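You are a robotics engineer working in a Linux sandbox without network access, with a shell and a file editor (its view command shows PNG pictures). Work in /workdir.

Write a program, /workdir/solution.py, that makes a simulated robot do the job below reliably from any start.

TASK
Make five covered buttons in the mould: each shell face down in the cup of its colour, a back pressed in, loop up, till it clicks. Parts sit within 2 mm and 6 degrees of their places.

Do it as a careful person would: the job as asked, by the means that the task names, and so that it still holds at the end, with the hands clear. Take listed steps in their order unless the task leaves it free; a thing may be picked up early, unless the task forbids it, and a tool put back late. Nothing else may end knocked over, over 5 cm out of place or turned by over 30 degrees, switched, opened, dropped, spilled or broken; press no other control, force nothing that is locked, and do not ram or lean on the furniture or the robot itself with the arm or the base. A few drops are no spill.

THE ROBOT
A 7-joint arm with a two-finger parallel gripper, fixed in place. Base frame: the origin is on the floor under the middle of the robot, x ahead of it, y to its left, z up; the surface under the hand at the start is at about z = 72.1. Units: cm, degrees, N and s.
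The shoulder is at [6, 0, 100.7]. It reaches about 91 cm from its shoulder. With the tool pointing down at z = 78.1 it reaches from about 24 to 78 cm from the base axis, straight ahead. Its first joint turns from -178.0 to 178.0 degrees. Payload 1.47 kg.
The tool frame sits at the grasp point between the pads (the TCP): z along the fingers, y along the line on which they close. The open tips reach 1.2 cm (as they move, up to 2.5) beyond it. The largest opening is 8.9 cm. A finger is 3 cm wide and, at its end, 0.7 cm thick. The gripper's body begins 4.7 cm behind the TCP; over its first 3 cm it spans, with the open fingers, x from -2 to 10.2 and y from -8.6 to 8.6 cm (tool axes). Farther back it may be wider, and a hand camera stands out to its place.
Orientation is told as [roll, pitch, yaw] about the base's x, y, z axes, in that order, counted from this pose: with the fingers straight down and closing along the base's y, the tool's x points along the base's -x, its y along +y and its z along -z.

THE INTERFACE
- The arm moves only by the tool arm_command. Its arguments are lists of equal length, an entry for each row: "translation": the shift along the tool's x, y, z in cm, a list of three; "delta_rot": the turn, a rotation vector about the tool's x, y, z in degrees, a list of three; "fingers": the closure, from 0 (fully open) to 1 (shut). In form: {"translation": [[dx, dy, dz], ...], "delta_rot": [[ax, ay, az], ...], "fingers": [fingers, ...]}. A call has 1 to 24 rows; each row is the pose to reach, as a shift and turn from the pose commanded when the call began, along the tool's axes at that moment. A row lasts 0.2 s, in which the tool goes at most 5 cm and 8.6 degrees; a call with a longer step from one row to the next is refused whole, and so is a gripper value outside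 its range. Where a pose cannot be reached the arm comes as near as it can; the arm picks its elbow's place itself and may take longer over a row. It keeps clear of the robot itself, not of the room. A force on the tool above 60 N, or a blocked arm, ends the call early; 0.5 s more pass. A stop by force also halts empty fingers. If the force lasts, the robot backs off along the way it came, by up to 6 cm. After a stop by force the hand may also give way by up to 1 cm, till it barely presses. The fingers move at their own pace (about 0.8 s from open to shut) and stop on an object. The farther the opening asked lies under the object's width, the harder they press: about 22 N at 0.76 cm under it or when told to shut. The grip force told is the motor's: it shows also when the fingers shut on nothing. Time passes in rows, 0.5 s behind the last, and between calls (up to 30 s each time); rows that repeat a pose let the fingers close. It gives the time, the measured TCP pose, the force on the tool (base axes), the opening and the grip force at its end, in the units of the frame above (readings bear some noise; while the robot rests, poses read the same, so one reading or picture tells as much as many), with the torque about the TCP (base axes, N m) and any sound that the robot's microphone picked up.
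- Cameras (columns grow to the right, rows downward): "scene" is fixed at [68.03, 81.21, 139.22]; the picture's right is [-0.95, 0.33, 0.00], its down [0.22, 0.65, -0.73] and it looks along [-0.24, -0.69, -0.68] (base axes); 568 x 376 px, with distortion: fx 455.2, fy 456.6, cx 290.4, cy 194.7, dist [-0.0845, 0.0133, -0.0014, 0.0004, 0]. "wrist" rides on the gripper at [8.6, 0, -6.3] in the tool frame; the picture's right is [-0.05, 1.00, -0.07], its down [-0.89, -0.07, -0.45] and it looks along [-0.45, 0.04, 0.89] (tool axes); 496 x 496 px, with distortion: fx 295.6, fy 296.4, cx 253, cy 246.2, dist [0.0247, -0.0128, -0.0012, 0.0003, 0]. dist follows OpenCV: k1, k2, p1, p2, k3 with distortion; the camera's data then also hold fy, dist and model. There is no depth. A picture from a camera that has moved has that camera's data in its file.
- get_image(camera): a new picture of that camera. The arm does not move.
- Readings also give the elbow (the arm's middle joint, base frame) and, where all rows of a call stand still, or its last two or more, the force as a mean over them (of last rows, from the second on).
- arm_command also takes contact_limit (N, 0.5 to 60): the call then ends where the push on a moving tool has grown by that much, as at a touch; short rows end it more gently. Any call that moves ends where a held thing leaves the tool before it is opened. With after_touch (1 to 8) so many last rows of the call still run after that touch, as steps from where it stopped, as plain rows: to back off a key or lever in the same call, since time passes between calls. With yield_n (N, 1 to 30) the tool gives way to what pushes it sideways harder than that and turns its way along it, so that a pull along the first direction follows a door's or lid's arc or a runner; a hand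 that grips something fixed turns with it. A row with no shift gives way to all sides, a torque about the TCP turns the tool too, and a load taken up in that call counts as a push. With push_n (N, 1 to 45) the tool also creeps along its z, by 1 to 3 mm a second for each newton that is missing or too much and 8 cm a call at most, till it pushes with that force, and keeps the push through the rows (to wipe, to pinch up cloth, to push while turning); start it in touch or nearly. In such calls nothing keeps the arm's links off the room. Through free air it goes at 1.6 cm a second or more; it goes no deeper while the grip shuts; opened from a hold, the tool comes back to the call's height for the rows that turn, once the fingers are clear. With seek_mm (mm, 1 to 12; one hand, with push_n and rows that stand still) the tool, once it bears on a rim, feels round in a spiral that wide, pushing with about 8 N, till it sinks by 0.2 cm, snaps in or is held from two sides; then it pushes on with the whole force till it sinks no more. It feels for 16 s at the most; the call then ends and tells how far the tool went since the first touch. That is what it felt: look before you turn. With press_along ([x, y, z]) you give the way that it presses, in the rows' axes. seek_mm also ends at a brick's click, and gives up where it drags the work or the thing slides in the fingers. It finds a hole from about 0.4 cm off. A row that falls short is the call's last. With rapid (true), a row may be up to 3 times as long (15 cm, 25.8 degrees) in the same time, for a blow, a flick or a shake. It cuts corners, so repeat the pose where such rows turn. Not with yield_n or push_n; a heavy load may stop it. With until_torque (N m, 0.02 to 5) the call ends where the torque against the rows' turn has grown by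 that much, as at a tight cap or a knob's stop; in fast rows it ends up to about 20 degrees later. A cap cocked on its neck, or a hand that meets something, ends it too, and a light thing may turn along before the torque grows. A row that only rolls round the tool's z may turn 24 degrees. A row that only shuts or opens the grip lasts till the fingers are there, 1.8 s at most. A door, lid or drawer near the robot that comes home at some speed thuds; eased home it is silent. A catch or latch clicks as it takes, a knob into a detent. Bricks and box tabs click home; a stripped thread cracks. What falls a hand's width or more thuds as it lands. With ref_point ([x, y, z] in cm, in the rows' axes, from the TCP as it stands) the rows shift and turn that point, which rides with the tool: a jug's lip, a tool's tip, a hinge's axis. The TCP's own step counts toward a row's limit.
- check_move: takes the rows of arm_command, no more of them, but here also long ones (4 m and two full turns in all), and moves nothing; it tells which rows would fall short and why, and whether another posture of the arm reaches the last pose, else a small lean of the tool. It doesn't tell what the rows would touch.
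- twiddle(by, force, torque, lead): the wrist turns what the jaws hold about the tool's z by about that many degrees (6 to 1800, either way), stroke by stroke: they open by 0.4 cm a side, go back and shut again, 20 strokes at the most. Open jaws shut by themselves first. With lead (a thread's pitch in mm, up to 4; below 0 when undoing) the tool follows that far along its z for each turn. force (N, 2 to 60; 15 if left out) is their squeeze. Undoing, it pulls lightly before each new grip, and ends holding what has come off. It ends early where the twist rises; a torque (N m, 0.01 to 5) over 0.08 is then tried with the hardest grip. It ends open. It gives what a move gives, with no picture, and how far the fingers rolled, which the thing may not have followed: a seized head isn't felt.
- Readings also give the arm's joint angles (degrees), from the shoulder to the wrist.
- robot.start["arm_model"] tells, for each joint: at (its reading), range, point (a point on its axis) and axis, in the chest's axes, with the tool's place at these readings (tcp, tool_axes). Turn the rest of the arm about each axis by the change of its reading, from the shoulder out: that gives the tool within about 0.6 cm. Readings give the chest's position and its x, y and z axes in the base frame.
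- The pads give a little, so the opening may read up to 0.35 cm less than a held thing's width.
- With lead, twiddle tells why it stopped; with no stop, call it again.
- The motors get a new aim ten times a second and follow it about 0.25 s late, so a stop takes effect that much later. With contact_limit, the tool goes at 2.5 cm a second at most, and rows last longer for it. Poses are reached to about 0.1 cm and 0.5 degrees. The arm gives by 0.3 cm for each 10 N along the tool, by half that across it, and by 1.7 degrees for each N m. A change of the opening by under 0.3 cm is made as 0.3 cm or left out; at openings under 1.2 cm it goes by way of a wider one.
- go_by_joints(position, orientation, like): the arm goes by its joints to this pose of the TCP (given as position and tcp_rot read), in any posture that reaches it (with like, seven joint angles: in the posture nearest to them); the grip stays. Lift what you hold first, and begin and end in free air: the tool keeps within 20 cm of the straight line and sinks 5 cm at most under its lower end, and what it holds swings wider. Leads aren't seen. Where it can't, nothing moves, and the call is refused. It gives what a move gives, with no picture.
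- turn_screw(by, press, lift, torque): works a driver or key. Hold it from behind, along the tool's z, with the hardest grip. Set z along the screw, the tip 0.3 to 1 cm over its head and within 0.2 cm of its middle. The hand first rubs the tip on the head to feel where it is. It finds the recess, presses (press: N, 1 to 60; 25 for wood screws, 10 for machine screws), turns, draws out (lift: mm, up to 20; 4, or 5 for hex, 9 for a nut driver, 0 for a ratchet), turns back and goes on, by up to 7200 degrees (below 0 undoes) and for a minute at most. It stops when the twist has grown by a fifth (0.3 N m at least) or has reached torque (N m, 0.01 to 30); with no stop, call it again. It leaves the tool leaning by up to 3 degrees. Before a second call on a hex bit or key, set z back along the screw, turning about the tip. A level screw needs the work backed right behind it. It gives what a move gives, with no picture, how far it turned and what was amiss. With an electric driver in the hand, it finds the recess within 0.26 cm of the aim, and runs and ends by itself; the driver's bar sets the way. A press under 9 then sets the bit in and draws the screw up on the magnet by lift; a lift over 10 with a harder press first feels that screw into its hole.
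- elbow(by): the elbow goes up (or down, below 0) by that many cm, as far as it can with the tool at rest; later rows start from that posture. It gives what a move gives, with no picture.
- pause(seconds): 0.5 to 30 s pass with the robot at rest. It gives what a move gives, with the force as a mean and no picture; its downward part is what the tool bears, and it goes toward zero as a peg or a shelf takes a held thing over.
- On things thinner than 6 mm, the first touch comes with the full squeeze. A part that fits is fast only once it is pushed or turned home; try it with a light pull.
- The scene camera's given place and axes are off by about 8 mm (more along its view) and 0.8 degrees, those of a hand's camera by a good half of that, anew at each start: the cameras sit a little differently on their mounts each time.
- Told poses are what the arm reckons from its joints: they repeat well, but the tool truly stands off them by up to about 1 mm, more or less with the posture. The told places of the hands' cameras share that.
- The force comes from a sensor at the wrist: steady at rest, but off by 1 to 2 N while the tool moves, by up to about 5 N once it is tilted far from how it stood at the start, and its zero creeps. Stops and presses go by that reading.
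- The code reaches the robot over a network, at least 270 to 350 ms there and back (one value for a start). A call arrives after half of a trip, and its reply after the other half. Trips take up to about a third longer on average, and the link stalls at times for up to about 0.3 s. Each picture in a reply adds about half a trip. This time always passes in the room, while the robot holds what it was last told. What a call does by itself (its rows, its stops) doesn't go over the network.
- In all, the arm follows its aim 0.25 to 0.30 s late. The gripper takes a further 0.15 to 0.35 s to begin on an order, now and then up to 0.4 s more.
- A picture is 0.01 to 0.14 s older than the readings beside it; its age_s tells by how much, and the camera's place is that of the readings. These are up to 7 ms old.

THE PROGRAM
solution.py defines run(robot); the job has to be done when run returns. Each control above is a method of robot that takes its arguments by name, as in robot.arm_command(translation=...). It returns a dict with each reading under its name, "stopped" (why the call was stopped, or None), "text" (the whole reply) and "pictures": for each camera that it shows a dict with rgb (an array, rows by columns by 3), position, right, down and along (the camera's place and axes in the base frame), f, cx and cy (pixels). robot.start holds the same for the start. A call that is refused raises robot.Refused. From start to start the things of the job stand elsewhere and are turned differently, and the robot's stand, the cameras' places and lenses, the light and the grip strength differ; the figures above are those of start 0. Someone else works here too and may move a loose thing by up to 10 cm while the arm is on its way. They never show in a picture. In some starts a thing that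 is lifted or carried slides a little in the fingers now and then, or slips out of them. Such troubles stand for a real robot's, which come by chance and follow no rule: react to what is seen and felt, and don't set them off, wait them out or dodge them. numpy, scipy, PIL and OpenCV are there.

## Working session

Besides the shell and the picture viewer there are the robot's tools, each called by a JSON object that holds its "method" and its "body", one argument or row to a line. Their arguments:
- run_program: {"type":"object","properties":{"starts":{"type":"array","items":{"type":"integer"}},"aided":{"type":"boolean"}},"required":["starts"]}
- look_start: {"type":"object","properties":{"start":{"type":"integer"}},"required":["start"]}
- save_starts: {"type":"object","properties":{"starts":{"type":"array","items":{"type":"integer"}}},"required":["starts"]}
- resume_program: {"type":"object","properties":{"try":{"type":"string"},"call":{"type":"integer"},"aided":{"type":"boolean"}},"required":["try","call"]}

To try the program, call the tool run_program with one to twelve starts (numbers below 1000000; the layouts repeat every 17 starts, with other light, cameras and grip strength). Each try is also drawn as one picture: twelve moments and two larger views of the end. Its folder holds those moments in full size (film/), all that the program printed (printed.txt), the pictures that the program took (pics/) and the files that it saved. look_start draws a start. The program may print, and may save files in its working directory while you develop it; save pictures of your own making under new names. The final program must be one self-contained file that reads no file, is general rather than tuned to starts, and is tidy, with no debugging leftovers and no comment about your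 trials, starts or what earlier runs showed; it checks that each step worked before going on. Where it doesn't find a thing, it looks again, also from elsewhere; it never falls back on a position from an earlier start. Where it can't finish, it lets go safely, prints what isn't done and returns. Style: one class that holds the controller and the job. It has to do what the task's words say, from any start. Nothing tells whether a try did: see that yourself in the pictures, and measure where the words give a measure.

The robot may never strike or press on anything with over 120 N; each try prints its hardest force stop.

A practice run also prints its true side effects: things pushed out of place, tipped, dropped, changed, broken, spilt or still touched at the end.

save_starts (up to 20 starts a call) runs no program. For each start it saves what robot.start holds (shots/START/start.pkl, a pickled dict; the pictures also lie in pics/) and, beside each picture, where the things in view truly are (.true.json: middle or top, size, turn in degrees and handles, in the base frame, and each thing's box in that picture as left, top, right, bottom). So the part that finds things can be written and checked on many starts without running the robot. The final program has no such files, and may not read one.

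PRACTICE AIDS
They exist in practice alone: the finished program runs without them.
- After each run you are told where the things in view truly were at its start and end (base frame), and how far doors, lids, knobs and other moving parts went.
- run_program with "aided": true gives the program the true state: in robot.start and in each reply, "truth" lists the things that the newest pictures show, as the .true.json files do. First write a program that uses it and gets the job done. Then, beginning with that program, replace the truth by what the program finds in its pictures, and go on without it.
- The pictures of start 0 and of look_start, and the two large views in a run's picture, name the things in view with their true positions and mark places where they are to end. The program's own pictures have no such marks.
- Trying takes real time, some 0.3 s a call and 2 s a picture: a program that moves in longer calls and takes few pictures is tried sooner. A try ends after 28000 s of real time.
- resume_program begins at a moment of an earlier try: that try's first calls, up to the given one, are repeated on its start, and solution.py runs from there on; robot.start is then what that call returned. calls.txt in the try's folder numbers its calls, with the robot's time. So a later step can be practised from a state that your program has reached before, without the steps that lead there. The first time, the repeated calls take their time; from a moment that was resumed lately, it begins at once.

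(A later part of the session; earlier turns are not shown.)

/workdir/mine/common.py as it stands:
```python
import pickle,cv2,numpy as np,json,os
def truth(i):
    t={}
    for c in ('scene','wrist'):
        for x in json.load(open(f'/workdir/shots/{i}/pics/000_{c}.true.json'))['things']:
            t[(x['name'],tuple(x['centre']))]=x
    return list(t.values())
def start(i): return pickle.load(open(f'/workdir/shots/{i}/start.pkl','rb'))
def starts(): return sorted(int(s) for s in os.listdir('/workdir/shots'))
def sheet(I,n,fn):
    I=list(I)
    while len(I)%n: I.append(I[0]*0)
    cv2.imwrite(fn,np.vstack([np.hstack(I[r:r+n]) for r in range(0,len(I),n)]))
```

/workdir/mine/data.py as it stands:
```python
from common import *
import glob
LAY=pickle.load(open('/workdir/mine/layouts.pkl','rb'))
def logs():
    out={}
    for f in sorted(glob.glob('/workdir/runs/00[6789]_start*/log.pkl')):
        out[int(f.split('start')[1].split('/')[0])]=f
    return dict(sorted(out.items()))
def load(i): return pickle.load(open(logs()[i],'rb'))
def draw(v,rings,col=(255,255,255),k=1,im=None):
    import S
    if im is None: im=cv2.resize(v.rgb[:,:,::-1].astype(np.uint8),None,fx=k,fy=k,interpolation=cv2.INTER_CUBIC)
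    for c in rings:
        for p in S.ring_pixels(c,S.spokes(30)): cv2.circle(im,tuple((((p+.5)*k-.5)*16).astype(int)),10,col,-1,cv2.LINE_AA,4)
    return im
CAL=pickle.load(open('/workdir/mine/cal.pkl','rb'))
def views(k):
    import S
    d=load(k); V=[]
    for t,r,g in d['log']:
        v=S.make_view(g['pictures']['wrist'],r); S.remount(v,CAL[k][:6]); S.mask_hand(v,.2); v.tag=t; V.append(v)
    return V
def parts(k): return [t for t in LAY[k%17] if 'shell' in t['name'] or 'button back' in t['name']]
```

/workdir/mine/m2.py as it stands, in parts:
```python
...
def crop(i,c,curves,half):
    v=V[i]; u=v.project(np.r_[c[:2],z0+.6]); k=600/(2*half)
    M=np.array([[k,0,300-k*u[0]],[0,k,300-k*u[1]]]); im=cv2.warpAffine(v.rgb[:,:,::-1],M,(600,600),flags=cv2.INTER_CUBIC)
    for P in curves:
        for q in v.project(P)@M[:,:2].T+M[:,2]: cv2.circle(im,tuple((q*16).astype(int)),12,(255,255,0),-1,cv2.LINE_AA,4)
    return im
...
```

{"method": "run_program", "body": {
  "starts": [0,15],
  "aided": true
}}

```text
start 0: the program ran to its end; ended at 421 s after 242 calls; force stops 0; side effects: none; picture: runs/009_start0/film.png
truly, at the start (base frame, cm): red button shell middle [59.7, 2.6, 72.7], turned -14.0 degrees; green button shell middle [51.5, 8.7, 72.7], turned -134.0 degrees; blue button shell middle [46.9, 16.5, 72.7], turned 132.0 degrees; yellow button shell middle [80.0, -2.7, 72.7], turned -27.0 degrees; pink button shell middle [42.5, 39.3, 72.7], turned 126.0 degrees; large button back middle [51.1, 48.0, 72.9], turned -22.0 degrees; large button back middle [43.2, 30.9, 72.9], turned 33.0 degrees; large button back middle [63.0, -5.6, 72.9], turned 10.0 degrees; small button back middle [66.8, 9.8, 72.9], turned 168.0 degrees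; small button back middle [79.4, 21.8, 72.9], turned 168.0 degrees; button mould middle [59.8, 20.6, 73.3], turned -48.0 degrees; grey button shell middle [37.0, 33.0, 72.7], turned 117.0 degrees; lint roller middle [68.3, 35.6, 74.6], turned 87.0 degrees
truly, at the end (base frame, cm): red button shell middle [57.8, 26.8, 74.4], turned 125.0 degrees; green button shell middle [61.8, 22.5, 74.4], turned -32.0 degrees; blue button shell middle [65.8, 18.1, 74.4], turned 127.0 degrees; yellow button shell middle [55.6, 20.8, 74.4], turned 9.0 degrees; pink button shell middle [59.6, 16.4, 74.4], turned 98.0 degrees; large button back middle [61.8, 22.5, 75.3], turned -47.0 degrees; large button back middle [57.8, 26.8, 75.3], turned -93.0 degrees; large button back middle [65.8, 18.1, 75.3], turned 34.0 degrees; small button back middle [55.6, 20.8, 75.3], turned -178.0 degrees; small button back middle [59.6, 16.4, 75.3], turned 177.0 degrees; button mould middle [59.8, 20.6, 73.3], turned -48.0 degrees; lint roller middle [68.3, 35.6, 74.6], turned 87.0 degrees; grey button shell middle [37.0, 33.0, 72.7], turned 117.0 degrees; small green basket middle [92.9, 6.7, 74.9], turned 124.0 degrees

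start 15: the program ran to its end; ended at 469 s after 279 calls; force stops 0; side effects: none; picture: runs/009_start15/film.png
truly, at the start (base frame, cm): red button shell middle [61.7, 21.5, 72.4], turned -34.0 degrees; green button shell middle [35.5, 34.1, 72.4], turned -46.0 degrees; blue button shell middle [38.1, 39.7, 72.4], turned 163.0 degrees; yellow button shell middle [66.5, 16.8, 72.4], turned 152.0 degrees; pink button shell middle [44.7, 15.7, 72.4], turned -28.0 degrees; large button back middle [64.2, 26.7, 72.7], turned 73.0 degrees; large button back middle [40.7, 20.4, 72.7], turned -33.0 degrees; large button back middle [33.9, 26.3, 72.7], turned -42.0 degrees; small button back middle [28.6, 51.8, 72.7], turned -92.0 degrees; small button back middle [35.9, 46.1, 72.7], turned -177.0 degrees; button mould middle [50.1, 30.9, 73.1], turned -26.0 degrees; lint roller middle [48.3, 45.8, 74.5], turned 141.0 degrees; grey button shell middle [24.9, 37.6, 72.4], turned 87.0 degrees; small green basket middle [86.7, 14.3, 74.8], turned 92.0 degrees
truly, at the end (base frame, cm): red button shell middle [45.8, 36.2, 74.2], turned -77.0 degrees; green button shell middle [51.4, 33.5, 74.2], turned -64.0 degrees; blue button shell middle [56.9, 30.7, 74.2], turned 73.0 degrees; yellow button shell middle [46.0, 29.4, 74.2], turned 120.0 degrees; pink button shell middle [51.6, 26.7, 74.2], turned -19.0 degrees; large button back middle [56.9, 30.7, 75.2], turned 77.0 degrees; large button back middle [45.8, 36.2, 75.2], turned 72.0 degrees; large button back middle [51.4, 33.5, 75.2], turned 76.0 degrees; small button back middle [46.0, 29.4, 75.2], turned -105.0 degrees; small button back middle [51.6, 26.7, 75.2], turned 151.0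 degrees; button mould middle [50.1, 30.9, 73.1], turned -26.0 degrees; lint roller middle [48.3, 45.8, 74.5], turned 141.0 degrees; grey button shell middle [24.9, 37.6, 72.4], turned 87.0 degrees; small green basket middle [86.7, 14.3, 74.8], turned 92.0 degrees
```

```bash
cd /workdir && grep -v ' best \| track ' runs/009_start15/notes.txt | cut -c1-190 | head -150
```

```text
c26 p12 t38 calibrate 10 12 [0.35 -0.00 0.75 0.25 -0.01 -0.10 71.54 50.15 30.85 334.02 1.03] 0.88
c26 p12 t38 stock [[back large None [64.26 26.73] 1.00] [shell small pink [44.75 15.70] 1.00] [back large None [40.78 20.41] 1.00] [shell large red [61.72 21.61] 1.00] [shell small yellow [6
c31 p14 t55 elbow 2.40 [3.80 23.50 27.70 118.10 -16.50 41.90 81.40]
c34 p15 t61 elbow 2.39 [9.20 24.30 28.20 110.20 -15.10 49.10 0.40]
c36 p16 t65 calibrate 14 16 [0.33 -0.05 0.55 0.09 0.03 -0.07 71.81 50.13 30.81 334.00 1.03] 0.90
c37 p16 t70 elbow 2.72 [8.90 22.60 22.40 118.10 -12.80 41.50 -121.00]
c40 p16 t79 table 71.85 [-0.40 -0.70 0.20]
c41 p16 t80 calibrate 14 16 [0.33 -0.02 0.52 0.12 0.03 -0.07 71.85 50.13 30.81 334.00 1.04] 0.90
c41 p16 t80 stock [[back large None [64.22 26.72] 1.00] [shell small pink [44.74 15.68] 1.00] [back large None [40.78 20.38] 1.00] [shell large red [61.71 21.57] 1.00] [shell small yellow [6
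c41 p16 t80 STEP seat_shell 0
c43 p17 t90 seen [61.71 21.57 71.85] [[shell large red [61.69 21.57] 1.00 0.08] [shell small yellow [66.51 16.78] 1.00 0.11] [back large None [64.20 26.68] 1.00 0.07]]
c46 p17 t95 grip 3.89 3.93 [-0.03 -0.04 0.57] 23.80
c47 p18 t95 in hand [-0.05 0.04] 1.00 3.89
c50 p19 t100 in hand [-0.02 -0.05] 1.00 3.89
c52 p19 t106 shell rest 0.08 [-0.40 0.10 0.60]
c56 p20 t111 in cup [[shell large red [-0.03 0.01 0.00] 1.00]]
c56 p20 t111 STEP seat_shell 1
c58 p21 t114 seen [35.47 34.17 71.85] [[shell large blue [38.14 39.66] 1.00 0.06] [shell large grey [24.92 37.56] 1.00 0.10] [shell large green [35.49 34.14] 1.00 0.08] [back large None [33.
c62 p21 t120 grip 3.92 3.93 [0.07 -0.06 0.51] 20.20
c63 p22 t120 in hand [0.03 0.05] 1.00 3.92
c66 p23 t126 in hand [0.00 0.08] 1.00 3.92
c68 p23 t132 shell rest 0.24 [-0.50 -0.70 0.00]
c72 p24 t136 in cup [[shell large green [0.07 -0.02 0.00] 1.00]]
c72 p24 t136 STEP seat_shell 2
c74 p25 t140 seen [38.14 39.66 71.85] [[shell large blue [38.08 39.69] 1.00 0.08] [back small None [35.88 46.13] 0.70 0.07]]
c77 p25 t146 grip 3.92 3.93 [0.15 -0.02 0.56] 18.30
c78 p26 t146 in hand [-0.02 0.06] 1.00 3.92
c82 p26 t156 set down [32.13 34.82 71.85 120.00 -10.00] 0.00
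c86 p27 t161 seen [32.13 34.82 71.85] [[shell large blue [32.18 34.82] 1.00 0.08] [back large None [33.91 26.28] 0.92 0.11] [shell large grey [24.89 37.59] 1.00 0.06] [back small None [35.91
c89 p27 t167 grip 3.89 3.93 [0.05 0.01 0.55] 19.60
c90 p28 t167 in hand [0.02 0.01] 1.00 3.89
c93 p29 t173 in hand [-0.02 0.01] 1.00 3.89
c95 p29 t179 shell rest 0.22 [-0.10 -0.20 0.10]
c99 p30 t183 in cup [[shell large blue [0.04 0.01 0.00] 1.00]]
c99 p30 t183 STEP seat_shell 3
c101 p31 t186 seen [66.51 16.78 71.85] [[shell small yellow [66.54 16.80] 1.00 0.08] [back large None [64.22 26.66] 1.00 0.07]]
c105 p31 t192 grip 3.00 3.00 [0.05 -0.07 0.68] 23.10
c106 p32 t192 in hand [-0.03 0.07] 0.97 3.00
c109 p33 t197 in hand [-0.07 0.04] 0.89 3.00
c111 p33 t204 shell rest 0.01 [0.10 -0.30 0.10]
c115 p34 t208 in cup [[shell small yellow [-0.04 0.01 -0.00] 1.00]]
c115 p34 t208 STEP seat_shell 4
c117 p35 t210 seen [44.74 15.68 71.85] [[shell small pink [44.77 15.69] 1.00 0.08] [back large None [33.90 26.27] 1.00 0.18] [back large None [40.75 20.40] 0.64 0.10]]
c121 p35 t216 grip 2.95 3.00 [0.00 0.02 0.63] 18.90
c122 p36 t216 in hand [-0.03 -0.03] 1.00 2.95
c125 p37 t220 in hand [-0.05 -0.06] 0.97 2.95
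c127 p37 t226 shell rest 0.09 [-0.40 -0.20 0.50]
c131 p38 t230 in cup [[shell small pink [0.04 -0.04 -0.00] 1.00]]
c131 p38 t230 STEP fit_back 0
c133 p39 t233 seen [40.78 20.38 71.85] [[back large None [40.78 20.40] 1.00 0.08]]
c137 p39 t239 grip 0.53 0.39 [0.03 0.00 0.78] 22.80
c138 p40 t239 in hand [-0.02 0.05] 0.17 0.53
c141 p41 t246 in hand [0.22 0.04] 0.13 0.53
c143 p41 t251 back rest 0.16 [0.00 -0.40 0.50]
c143 p41 t251 press [0.00 -0.40 0.50] [45.82 36.21 77.77] 0.53
c144 p41 t253 press [-0.03 -0.03 4.45] [45.84 36.14 77.76] 0.53
c145 p41 t254 press [-0.31 -0.81 10.59] [45.85 36.15 77.75] 0.53
c146 p41 t256 press [0.43 0.16 14.40] [45.83 36.13 77.75] 0.53
c147 p41 t257 press [-0.08 -0.63 20.29] [45.83 36.13 77.74] 0.53
c148 p41 t258 press [0.19 -0.06 23.97] [45.81 36.12 77.73] 0.53
c149 p41 t260 press [-0.48 -0.85 29.79] [45.80 36.12 77.71] 0.53
c150 p41 t261 press [0.27 0.12 33.45] [45.78 36.10 77.73] 0.53
c151 p41 t263 HEARD [heard: snap]
c151 p41 t263 press [-0.09 0.43 36.79] [45.76 36.10 77.61] 0.53
c151 p41 t263 clicked True time_s: 262.7 | position: [45.76, 36.1, 77.61] | tcp_rot: [0.9, 1.8, -107.7] | wrist_force: [-0.3, 0.8, 37.0] | mean force: [-0.39, 0.63, 36.89] | moment: [-0.12, 
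c156 p42 t269 in cup [[back large None [-0.08 -0.00 -0.00] 1.00]]
c156 p42 t269 STEP fit_back 1
c158 p43 t273 seen [33.90 26.27 71.85] [[back large None [33.88 26.32] 1.00 0.08]]
c162 p43 t279 grip 0.53 0.39 [0.10 0.01 0.87] 22.30
c163 p44 t279 in hand [-0.01 0.09] 0.33 0.53
c167 p45 t289 in hand [0.03 0.15] 0.17 0.53
c169 p45 t295 back rest 0.16 [0.20 0.10 0.80]
c169 p45 t295 press [0.20 0.10 0.80] [51.40 33.66 77.86] 0.53
c170 p45 t296 press [-0.11 -0.18 5.33] [51.41 33.68 77.84] 0.53
c171 p45 t298 press [0.42 0.77 9.37] [51.39 33.64 77.84] 0.53
c172 p45 t299 press [0.40 0.68 13.39] [51.37 33.61 77.83] 0.53
c173 p45 t301 press [-0.50 -0.20 18.76] [51.41 33.57 77.82] 0.53
c174 p45 t302 HEARD [heard: snap]
c174 p45 t302 press [1.56 0.26 20.77] [51.34 33.60 77.71] 0.53
c174 p45 t302 clicked True time_s: 302.3 | position: [51.34, 33.6, 77.71] | tcp_rot: [-0.7, -0.9, 76.3] | wrist_force: [1.1, -0.3, 20.8] | mean force: [1.06, -0.14, 20.57] | moment: [-0.01, 
c179 p46 t309 in cup [[back large None [-0.08 0.01 -0.00] 1.00]]
c179 p46 t309 STEP fit_back 2
c181 p47 t311 seen [64.22 26.66 71.85] [[back large None [64.20 26.68] 1.00 0.08]]
c185 p47 t318 grip 0.53 0.39 [0.02 -0.03 0.76] 22.30
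c186 p48 t318 in hand [0.05 0.10] 0.13 0.53
c189 p49 t321 in hand [0.19 0.12] 0.20 0.53
c191 p49 t327 back rest 0.16 [-0.50 -0.20 0.40]
c191 p49 t327 press [-0.50 -0.20 0.40] [56.97 30.75 77.75] 0.53
c192 p49 t329 press [-0.05 0.21 3.90] [56.96 30.74 77.74] 0.53
c193 p49 t330 press [-0.71 -0.05 9.05] [56.97 30.74 77.74] 0.53
c194 p49 t332 press [0.56 0.07 12.38] [56.94 30.73 77.74] 0.53
c195 p49 t333 press [0.98 0.89 17.03] [56.91 30.70 77.72] 0.53
c196 p49 t335 press [-0.64 0.08 21.56] [56.92 30.70 77.71] 0.53
c197 p49 t336 press [0.00 0.37 25.77] [56.90 30.68 77.70] 0.53
c198 p49 t338 press [0.03 0.53 29.64] [56.89 30.67 77.68] 0.53
c199 p49 t339 press [0.92 0.59 33.40] [56.86 30.66 77.67] 0.53
c200 p49 t340 HEARD [heard: snap]
c200 p49 t340 press [-0.10 0.53 37.46] [56.85 30.64 77.57] 0.53
c200 p49 t340 clicked True time_s: 340.4 | position: [56.85, 30.64, 77.57] | tcp_rot: [-1.8, -2.0, 77.4] | wrist_force: [-0.3, 0.5, 37.5] | mean force: [-0.2, 0.33, 37.56] | moment: [-0.02, 
c205 p50 t347 in cup [[back large None [0.03 0.05 -0.00] 1.00]]
c205 p50 t347 STEP fit_back 3
c207 p51 t351 seen [28.53 51.88 71.85] [[back small None [35.88 46.13] 0.57 0.07] [back small None [28.54 51.85] 0.90 0.08]]
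c211 p51 t357 grip 0.53 0.39 [-0.06 -0.01 0.78] 22.40
c212 p52 t357 in hand [0.00 0.00] 0.00 0.53
c216 p52 t367 set down [24.11 46.79 71.85 -140.00 0.00] 0.02
c220 p53 t372 seen [24.11 46.79 71.85] [[shell large blue [24.87 37.59] 1.00 0.06] [back small None [24.15 46.89] 0.93 0.08] [back small None [35.90 46.15] 0.75 0.09]]
c224 p53 t378 grip 0.53 0.39 [0.01 -0.06 0.79] 23.00
c225 p54 t378 in hand [0.00 0.00] 0.00 0.53
c228 p55 t384 in hand [0.00 0.00] 0.00 0.53
c230 p55 t389 back rest 0.16 [-0.60 -0.70 0.50]
c230 p55 t389 press [-0.60 -0.70 0.50] [46.03 29.49 77.78] 0.53
c231 p55 t391 press [0.26 -0.25 4.59] [45.94 29.45 77.76] 0.53
c232 p55 t392 press [-0.59 -0.39 11.00] [45.94 29.45 77.75] 0.53
c233 p55 t394 press [-0.67 -0.55 15.81] [45.94 29.44 77.74] 0.53
c234 p55 t395 press [-1.33 -1.14 22.28] [45.95 29.45 77.74] 0.53
c235 p55 t397 press [0.16 -0.33 26.06] [45.92 29.44 77.73] 0.53
c236 p55 t398 press [-1.91 -1.05 32.61] [45.93 29.44 77.71] 0.53
c237 p55 t400 HEARD [heard: snap]
c237 p55 t400 press [-0.24 -0.31 34.64] [45.89 29.41 77.59] 0.53
c237 p55 t400 clicked True time_s: 399.6 | position: [45.89, 29.41, 77.59] | tcp_rot: [-1.6, -1.4, 74.6] | wrist_force: [-0.4, 0.0, 34.6] | mean force: [-0.14, -0.01, 34.54] | moment: [-0.01
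c242 p56 t406 in cup [[back small None [0.04 0.02 0.00] 1.00]]
c242 p56 t406 STEP fit_back 4
c245 p57 t416 seen [35.90 46.15 71.85] [[back small None [35.89 46.12] 0.70 0.08]]
c249 p57 t423 grip 0.53 0.39 [0.31 0.02 0.66] 22.50
c250 p58 t423 in hand [0.00 0.00] 0.00 0.53
c254 p58 t433 set down [32.12 34.82 71.85 120.00 -10.00] -0.00
c258 p59 t439 seen [32.12 34.82 71.85] [[back small None [32.08 34.87] 0.73 0.07] [shell large grey [24.89 37.59] 1.00 0.06]]
c261 p59 t444 grip 0.53 0.39 [-0.00 -0.00 0.74] 23.10
c262 p60 t444 in hand [0.00 0.00] 0.00 0.53
c265 p61 t448 in hand [0.00 0.00] 0.00 0.53
c267 p61 t454 back rest 0.15 [0.00 0.00 0.50]
c267 p61 t454 press [0.00 0.00 0.50] [51.60 26.76 77.72] 0.53
c268 p61 t456 press [-0.12 -0.11 4.96] [51.60 26.76 77.72] 0.53
c269 p61 t457 press [-0.33 0.51 10.63] [51.59 26.74 77.71] 0.53
c270 p61 t458 press [0.11 -0.33 14.75] [51.58 26.74 77.70] 0.53
c271 p61 t460 press [-0.35 0.10 20.15] [51.56 26.74 77.69] 0.53
c272 p61 t461 HEARD [heard: snap]
c272 p61 t461 press [-0.07 0.23 23.12] [51.54 26.70 77.53] 0.53
c272 p61 t461 clicked True time_s: 461.4 | position: [51.54, 26.7, 77.53] | tcp_rot: [1.1, -0.7, -28.7] | wrist_force: [-0.6, -0.2, 23.6] | mean force: [-0.37, 0.23, 23.22] | moment: [0.02, 
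c277 p62 t467 in cup [[back small None [-0.07 -0.05 -0.00] 1.00]]
c279 p63 t468 cpu 24.26
```

```bash
cd /workdir/mine && cat > pics.py <<'E'
import sys
from data import *
def show(run,idx,n=4,crop=None,k=1):
    d=pickle.load(open(f'/workdir/runs/{run}/log.pkl','rb')); I=[]
    for i in idx:
        im=d['log'][i-1][2]['pictures']['wrist']['rgb'][:,:,::-1].copy()
        if crop: im=cv2.resize(im[crop[0]:crop[1],crop[2]:crop[3]],None,fx=k,fy=k,interpolation=cv2.INTER_CUBIC)
        cv2.putText(im,str(i),(5,20),0,.6,(255,255,255),2); I.append(im)
    sheet(I,min(n,len(I)),'/workdir/mine/s.png')
if __name__=='__main__':
    c=sys.argv[1]=='-c'; a=sys.argv[1+c:]
    show(a[0],[int(x) for x in a[1:]],4,(220,460,130,370) if c else None,2)
E
python3 pics.py -c 009_start15 18 19 40 41 54 55 56 62
```

```text
(no output)
```

View /workdir/mine/s.png

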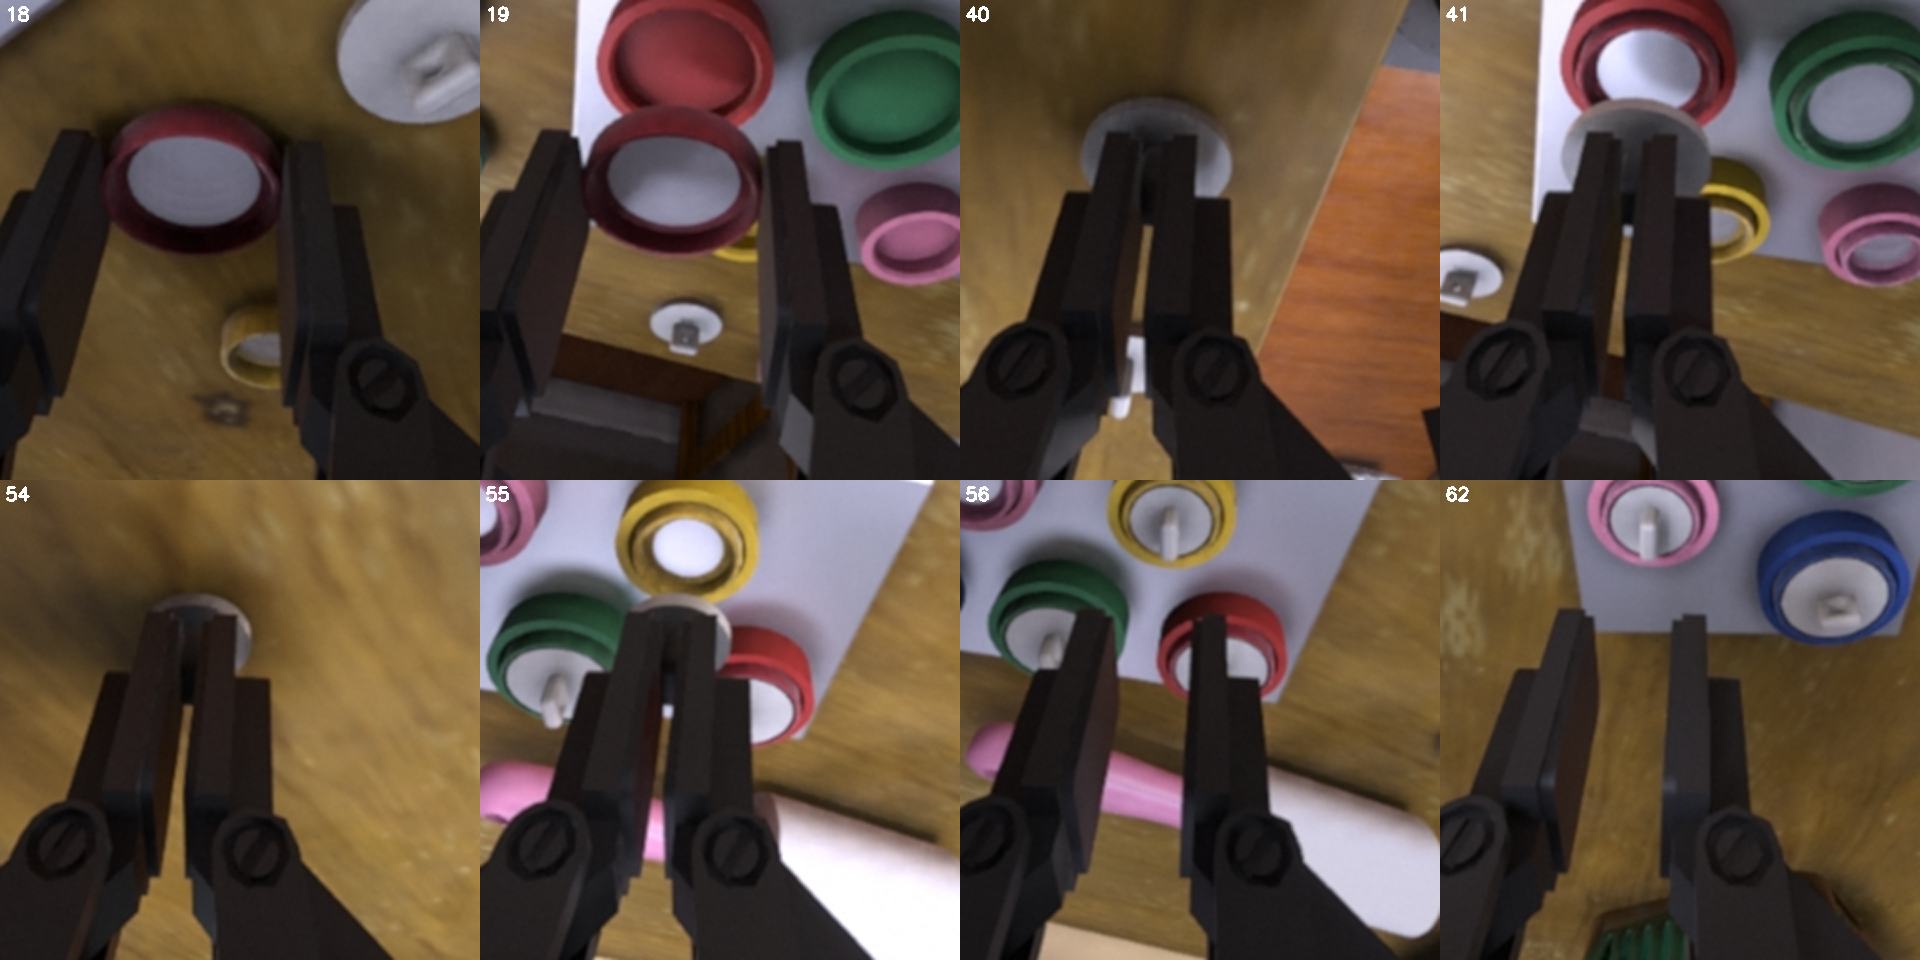

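```bash
cd /workdir && cat mk.sh && wc -l src/* && cat src/a_head.py src/b_cam.py src/b_rings.py
```

```text
cd /workdir; cat src/[a-z]_*.py > mine/S.py
if [ "$1" = dev ]; then cp mine/S.py solution.py; fi
if [ "$1" = final ]; then cat src/[a-y]_*.py | grep -v '#DEV' > solution.py; fi
  102 src/a_head.py
  103 src/b_cam.py
   47 src/b_rings.py
   67 src/c_mould.py
   74 src/d_parts.py
   68 src/e_room.py
  193 src/m_class.py
  154 src/n_look.py
  240 src/o_job.py
   32 src/z_dev.py
 1080 total
"""Make five covered buttons: seat each shell in the cup of its colour and snap a back into it.

Lengths are in cm, angles in degrees, forces in N.  A hand pose is [x, y, z, spin, lean]: the point
between the fingertips, the hand's turn about the vertical (0: camera on the side away from the
robot) and its lean about the closing line (above 0: the fingers point toward the camera's side).
The mould's layout is [x, y, yaw, scale].
"""
import itertools
from types import SimpleNamespace

import cv2
import numpy as np
from scipy import ndimage
from scipy.optimize import least_squares
from scipy.spatial.transform import Rotation

# The mould and the parts at nominal size; their common scale is measured.
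CUP_PLACES = np.array([[-6.0, 2.9], [0.0, 2.9], [6.0, 2.9], [-3.0, -2.9], [3.0, -2.9]])
CUP_SIZES = ("large", "large", "large", "small", "small")
PLATE_HALF = np.array([9.25, 6.0])
PLATE_TOP, CUP_FLOOR, CUP_TOP = 1.2, 1.8, 2.5
CUP_RADIUS = {"large": 2.4, "small": 1.95}
SHELL_RADIUS = {"large": 1.9, "small": 1.45}
SHELL_FLOOR, SHELL_TOP = 0.6, 1.1
DISC_TOP, LOOP_TOP, LOOP_HALF = 0.45, 1.65, np.array([0.6, 0.19])
METAL = {("shell", "large"): (1.4, 0.65), ("shell", "small"): (0.95, 0.65),  # radius and height of the bare disc
         ("back", "large"): (1.63, DISC_TOP), ("back", "small"): (1.18, DISC_TOP)}
PAINT = {"red": (185, 55, 60), "green": (60, 125, 75), "blue": (45, 70, 135),
         "yellow": (225, 185, 60), "pink": (225, 135, 165)}
COLOURS = {"large": ("red", "green", "blue"), "small": ("yellow", "pink")}

TABLE_ABOUT = 72.1
TALLEST = 25.0
FULL_OPENING = 8.9
TIP_REACH = 2.5
FINGER_SECTIONS = ((0.0, 1.3, 0.65), (1.5, 1.5, 0.95), (4.0, 1.5, 1.4), (5.0, 1.6, 2.4), (8.0, 1.8, 5.0))  # behind the tip, half width, thickness
GRIP = {"shell": (0.62, 0.35), "back": (0.78, 0.2)}  # height of the fingertips, dip allowed to their lower corner
HOVER = 6.5
SURVEY_HEIGHT = TALLEST + 3.5
SPINS = np.arange(-150.0, 151, 10)
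POINTING_DOWN = np.diag([-1.0, 1.0, -1.0])
UP = np.array([0.0, 0.0, 1.0])


# ---------------------------------------------------------------- geometry

def unit(v):
    return v / np.maximum(np.linalg.norm(v, axis=-1, keepdims=True), 1e-9)


def wrap(angle, period=360.0):
    return (angle + period / 2) % period - period / 2


def heading(angle):
    """Level unit vectors at these angles."""
    a = np.radians(angle)
    return np.stack([np.cos(a), np.sin(a), np.zeros_like(a)], -1)


def turned(xy, angle):
    """Plane vectors turned by an angle."""
    c, s = np.cos(np.radians(angle)), np.sin(np.radians(angle))
    return np.stack([c * xy[..., 0] - s * xy[..., 1], s * xy[..., 0] + c * xy[..., 1]], -1)


def at_height(xy, z):
    xy = np.asarray(xy, float)
    return np.concatenate([xy, np.broadcast_to(z, xy.shape[:-1])[..., None]], -1)


def raised(pose, height):
    return pose + [0.0, 0.0, height, 0.0, 0.0]


def spokes(count):
    return heading(np.arange(count) * 360.0 / count)


def grid(*axes):
    """All combinations of the values, along a last axis."""
    return np.stack(np.meshgrid(*axes, indexing="ij"), -1)


def steps(most, count):
    """All rows of so many whole numbers from -most to most."""
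    return grid(*[np.arange(-most, most + 1)] * count).reshape(-1, count)


def turn_matrix(vector):
    return Rotation.from_rotvec(vector, degrees=True).as_matrix()


def tool_axes(tcp_rot):
    return Rotation.from_euler("xyz", tcp_rot, degrees=True).as_matrix() @ POINTING_DOWN


def tip_reach(opening):
    """How far the fingertips lie beyond the TCP; they swing on links of 5.5 cm."""
    return TIP_REACH - 5.5 + np.sqrt(5.5 ** 2 - (opening / 2 - 0.9) ** 2)


# ---------------------------------------------------------------- pictures

def make_view(picture, reading=None):
    """A picture with its camera; with the arm's reading, the hand in it is masked."""
    axes = np.array([picture["right"], picture["down"], picture["along"]], float).T
    view = SimpleNamespace(
        rgb=np.asarray(picture["rgb"], np.float32),
        told_place=np.array(picture["position"], float),
        told_axes=Rotation.from_matrix(axes).as_matrix(),
        focal=np.array([picture["f"], picture.get("fy", picture["f"])]),
        middle=np.array([picture["cx"], picture["cy"]]),
        dist=np.array(picture.get("dist", np.zeros(5)), float))
    remount(view, np.zeros(6))
    view.open = np.ones(view.rgb.shape[:2], np.uint8)
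    if reading is not None:
        view.tcp, view.tool = np.array(reading["position"], float), tool_axes(reading["tcp_rot"])
        view.opening = max(reading["gripper_width"], 0.0)
        mask_hand(view, 0.5)
    return view


def mask_hand(view, margin):
    """Mark where the fingers and the palm hide the scene."""
    tip = tip_reach(view.opening) + margin
    solids = [[[x * (half + margin), side * (view.opening / 2 + y), tip - behind]
               for behind, half, thick in pair for x in (-1, 1) for y in (-margin, thick + margin)]
              for side in (-1, 1) for pair in zip(FINGER_SECTIONS, FINGER_SECTIONS[1:])]
    solids.append([[x, y, margin - 4.7] for x in (-3.8, 3.8) for y in (-6.0, 6.0)])
    view.open[:] = 1
    for corners in solids:
        pixels = project(view, view.tcp + np.array(corners) @ view.tool.T)
        cv2.fillConvexPoly(view.open, cv2.convexHull(np.rint(pixels).astype(np.int32)), 0)


def remount(view, mount):
    """Correct the camera's told pose by a shift and a turn in its own axes."""
    view.place = view.told_place + view.told_axes @ mount[:3]
    view.axes = view.told_axes @ turn_matrix(mount[3:])


def project(view, points):
    """Pixels of points; those behind or far beside the camera land outside the picture."""
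    q = (points - view.place) @ view.axes
    depth = np.maximum(q[..., 2], 1e-3)
    x, y = np.clip(q[..., 0] / depth, -1.6, 1.6), np.clip(q[..., 1] / depth, -1.6, 1.6)
    r = x * x + y * y
    k1, k2, p1, p2, k3 = view.dist
    gain = 1 + r * (k1 + r * (k2 + r * k3))
    bent = np.stack([x * gain + 2 * p1 * x * y + p2 * (r + 2 * x * x),
                     y * gain + p1 * (r + 2 * y * y) + 2 * p2 * x * y], -1)
    return bent * view.focal + view.middle


def colours_at(view, pixels):
    """Colours at an array of pixels, rows by columns by 2."""
    return cv2.remap(view.rgb, pixels.astype(np.float32), None, cv2.INTER_CUBIC,
                     borderMode=cv2.BORDER_REPLICATE).clip(0, 255)


def mask_at(mask, pixels):
    """A mask's values at pixels, false outside the picture."""
    u, v = np.rint(pixels[..., 0]).astype(int), np.rint(pixels[..., 1]).astype(int)
    inside = (u >= 0) & (v >= 0) & (u < mask.shape[1]) & (v < mask.shape[0])
    return inside & (mask[v * inside, u * inside] > 0)


def grain(view, place):
    """The length that a pixel covers on a level surface."""
    return np.linalg.norm(view.place - place) ** 2 / (view.place[2] - place[2]) / view.focal[0]


def plan_view(view, centre, half, z, step):
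    """The picture laid onto a level plane: its points, their colours and which are in sight."""
    line = np.arange(-round(half / step), round(half / step) + 1) * step
    xy = grid(centre[0] + line, centre[1] + line)
    pixels = project(view, at_height(xy, z))
    return xy, colours_at(view, pixels), mask_at(view.open, pixels)


def tint(rgb):
    """Colour without brightness; a colour cast adds a constant to it."""
    level = np.log(np.asarray(rgb, np.float32) + 10.0)
    return level - level.mean(-1, keepdims=True)


def paint_misses(tints, palest):
    """How far tints lie from each paint, which may look washed out down to a share of itself."""
    paints = tint(list(PAINT.values()))
    depth = (tints @ paints.T / (paints ** 2).sum(1)).clip(palest, 1.15)
    return np.linalg.norm(tints[..., None, :] - depth[..., None] * paints, axis=-1)


def shine(rgb):
    """High where a colour is light and grey, like bare metal."""
    return 2 * rgb.min(-1) - rgb.max(-1)


def peaks(score, spacing, least, most):
    """Indices of the highest local maxima of a map."""
    found = np.argwhere((score == ndimage.maximum_filter(score, spacing)) & (score > least))
    return [tuple(i) for i in found[np.argsort(-score[tuple(found.T)])[:most]]]


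# ---------------------------------------------------------------- outlines

def ring(view, centre, radius, side=0, metal=False, axes=np.eye(3)):
    """A circle that shows as an edge: all round, on the camera's side (1) or the far side (-1)."""
    return SimpleNamespace(view=view, centre=centre, radius=radius, side=side, metal=metal, axes=axes)


def ring_pixels(circle, outward, extra=0.0):
    return project(circle.view, circle.centre + (circle.radius + extra) * outward @ circle.axes.T)


def find_edges(circle, reach):
    """The sharpest change of colour within reach of each visible point of a ring."""
    view, outward = circle.view, spokes(60)
    toward = unit(view.place - circle.centre - circle.radius * outward @ circle.axes.T) @ circle.axes
    pixels = ring_pixels(circle, outward)
    wanted = mask_at(view.open, pixels)
    if circle.side:
        wanted &= circle.side * (outward * toward).sum(1) > 0.15 * circle.side
    tangents = np.roll(pixels, -1, 0) - np.roll(pixels, 1, 0)
    normals = unit(tangents[:, ::-1] * [-1, 1])
    span = np.maximum(((ring_pixels(circle, outward, reach) - pixels) * normals).sum(1), 1.5)
    line = pixels[:, None] + (normals * span[:, None])[:, None] * np.linspace(-1, 1, 41)[:, None]
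    inside, outside = (colours_at(view, line + step * normals[:, None]) for step in (-0.75, 0.75))
    change = shine(inside) - shine(outside) if circle.metal else np.linalg.norm(inside - outside, axis=-1)
    best = change.argmax(1)
    good = wanted & (best % 40 > 0) & (change.max(1) > 10)
    return SimpleNamespace(outward=outward[good], pixels=line[good, best[good]], normals=normals[good],
                           wanted=wanted.sum())


def fit_rings(rings_at, guess, spread, reaches, first=None):
    """Adjust values till their rings lie on edges; also tells which share of the outline does."""
    guess = values = np.array(guess, float)

    def misses(x):
        return np.concatenate([((ring_pixels(circle, edge.outward) - edge.pixels) * edge.normals).sum(1)
                               for circle, edge in zip(rings_at(x), edges)])

    for reach in reaches:
        edges = [find_edges(circle, reach) for circle in first or rings_at(values)]
        values = least_squares(lambda x: np.concatenate([misses(x), (x - guess) / spread]), values,
                               loss="soft_l1" if first else "cauchy", f_scale=0.4 + 2 * reach, max_nfev=25).x
        first = None
    return values, (np.abs(misses(values)) < 0.8).sum() / max(sum(edge.wanted for edge in edges), 30)
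```

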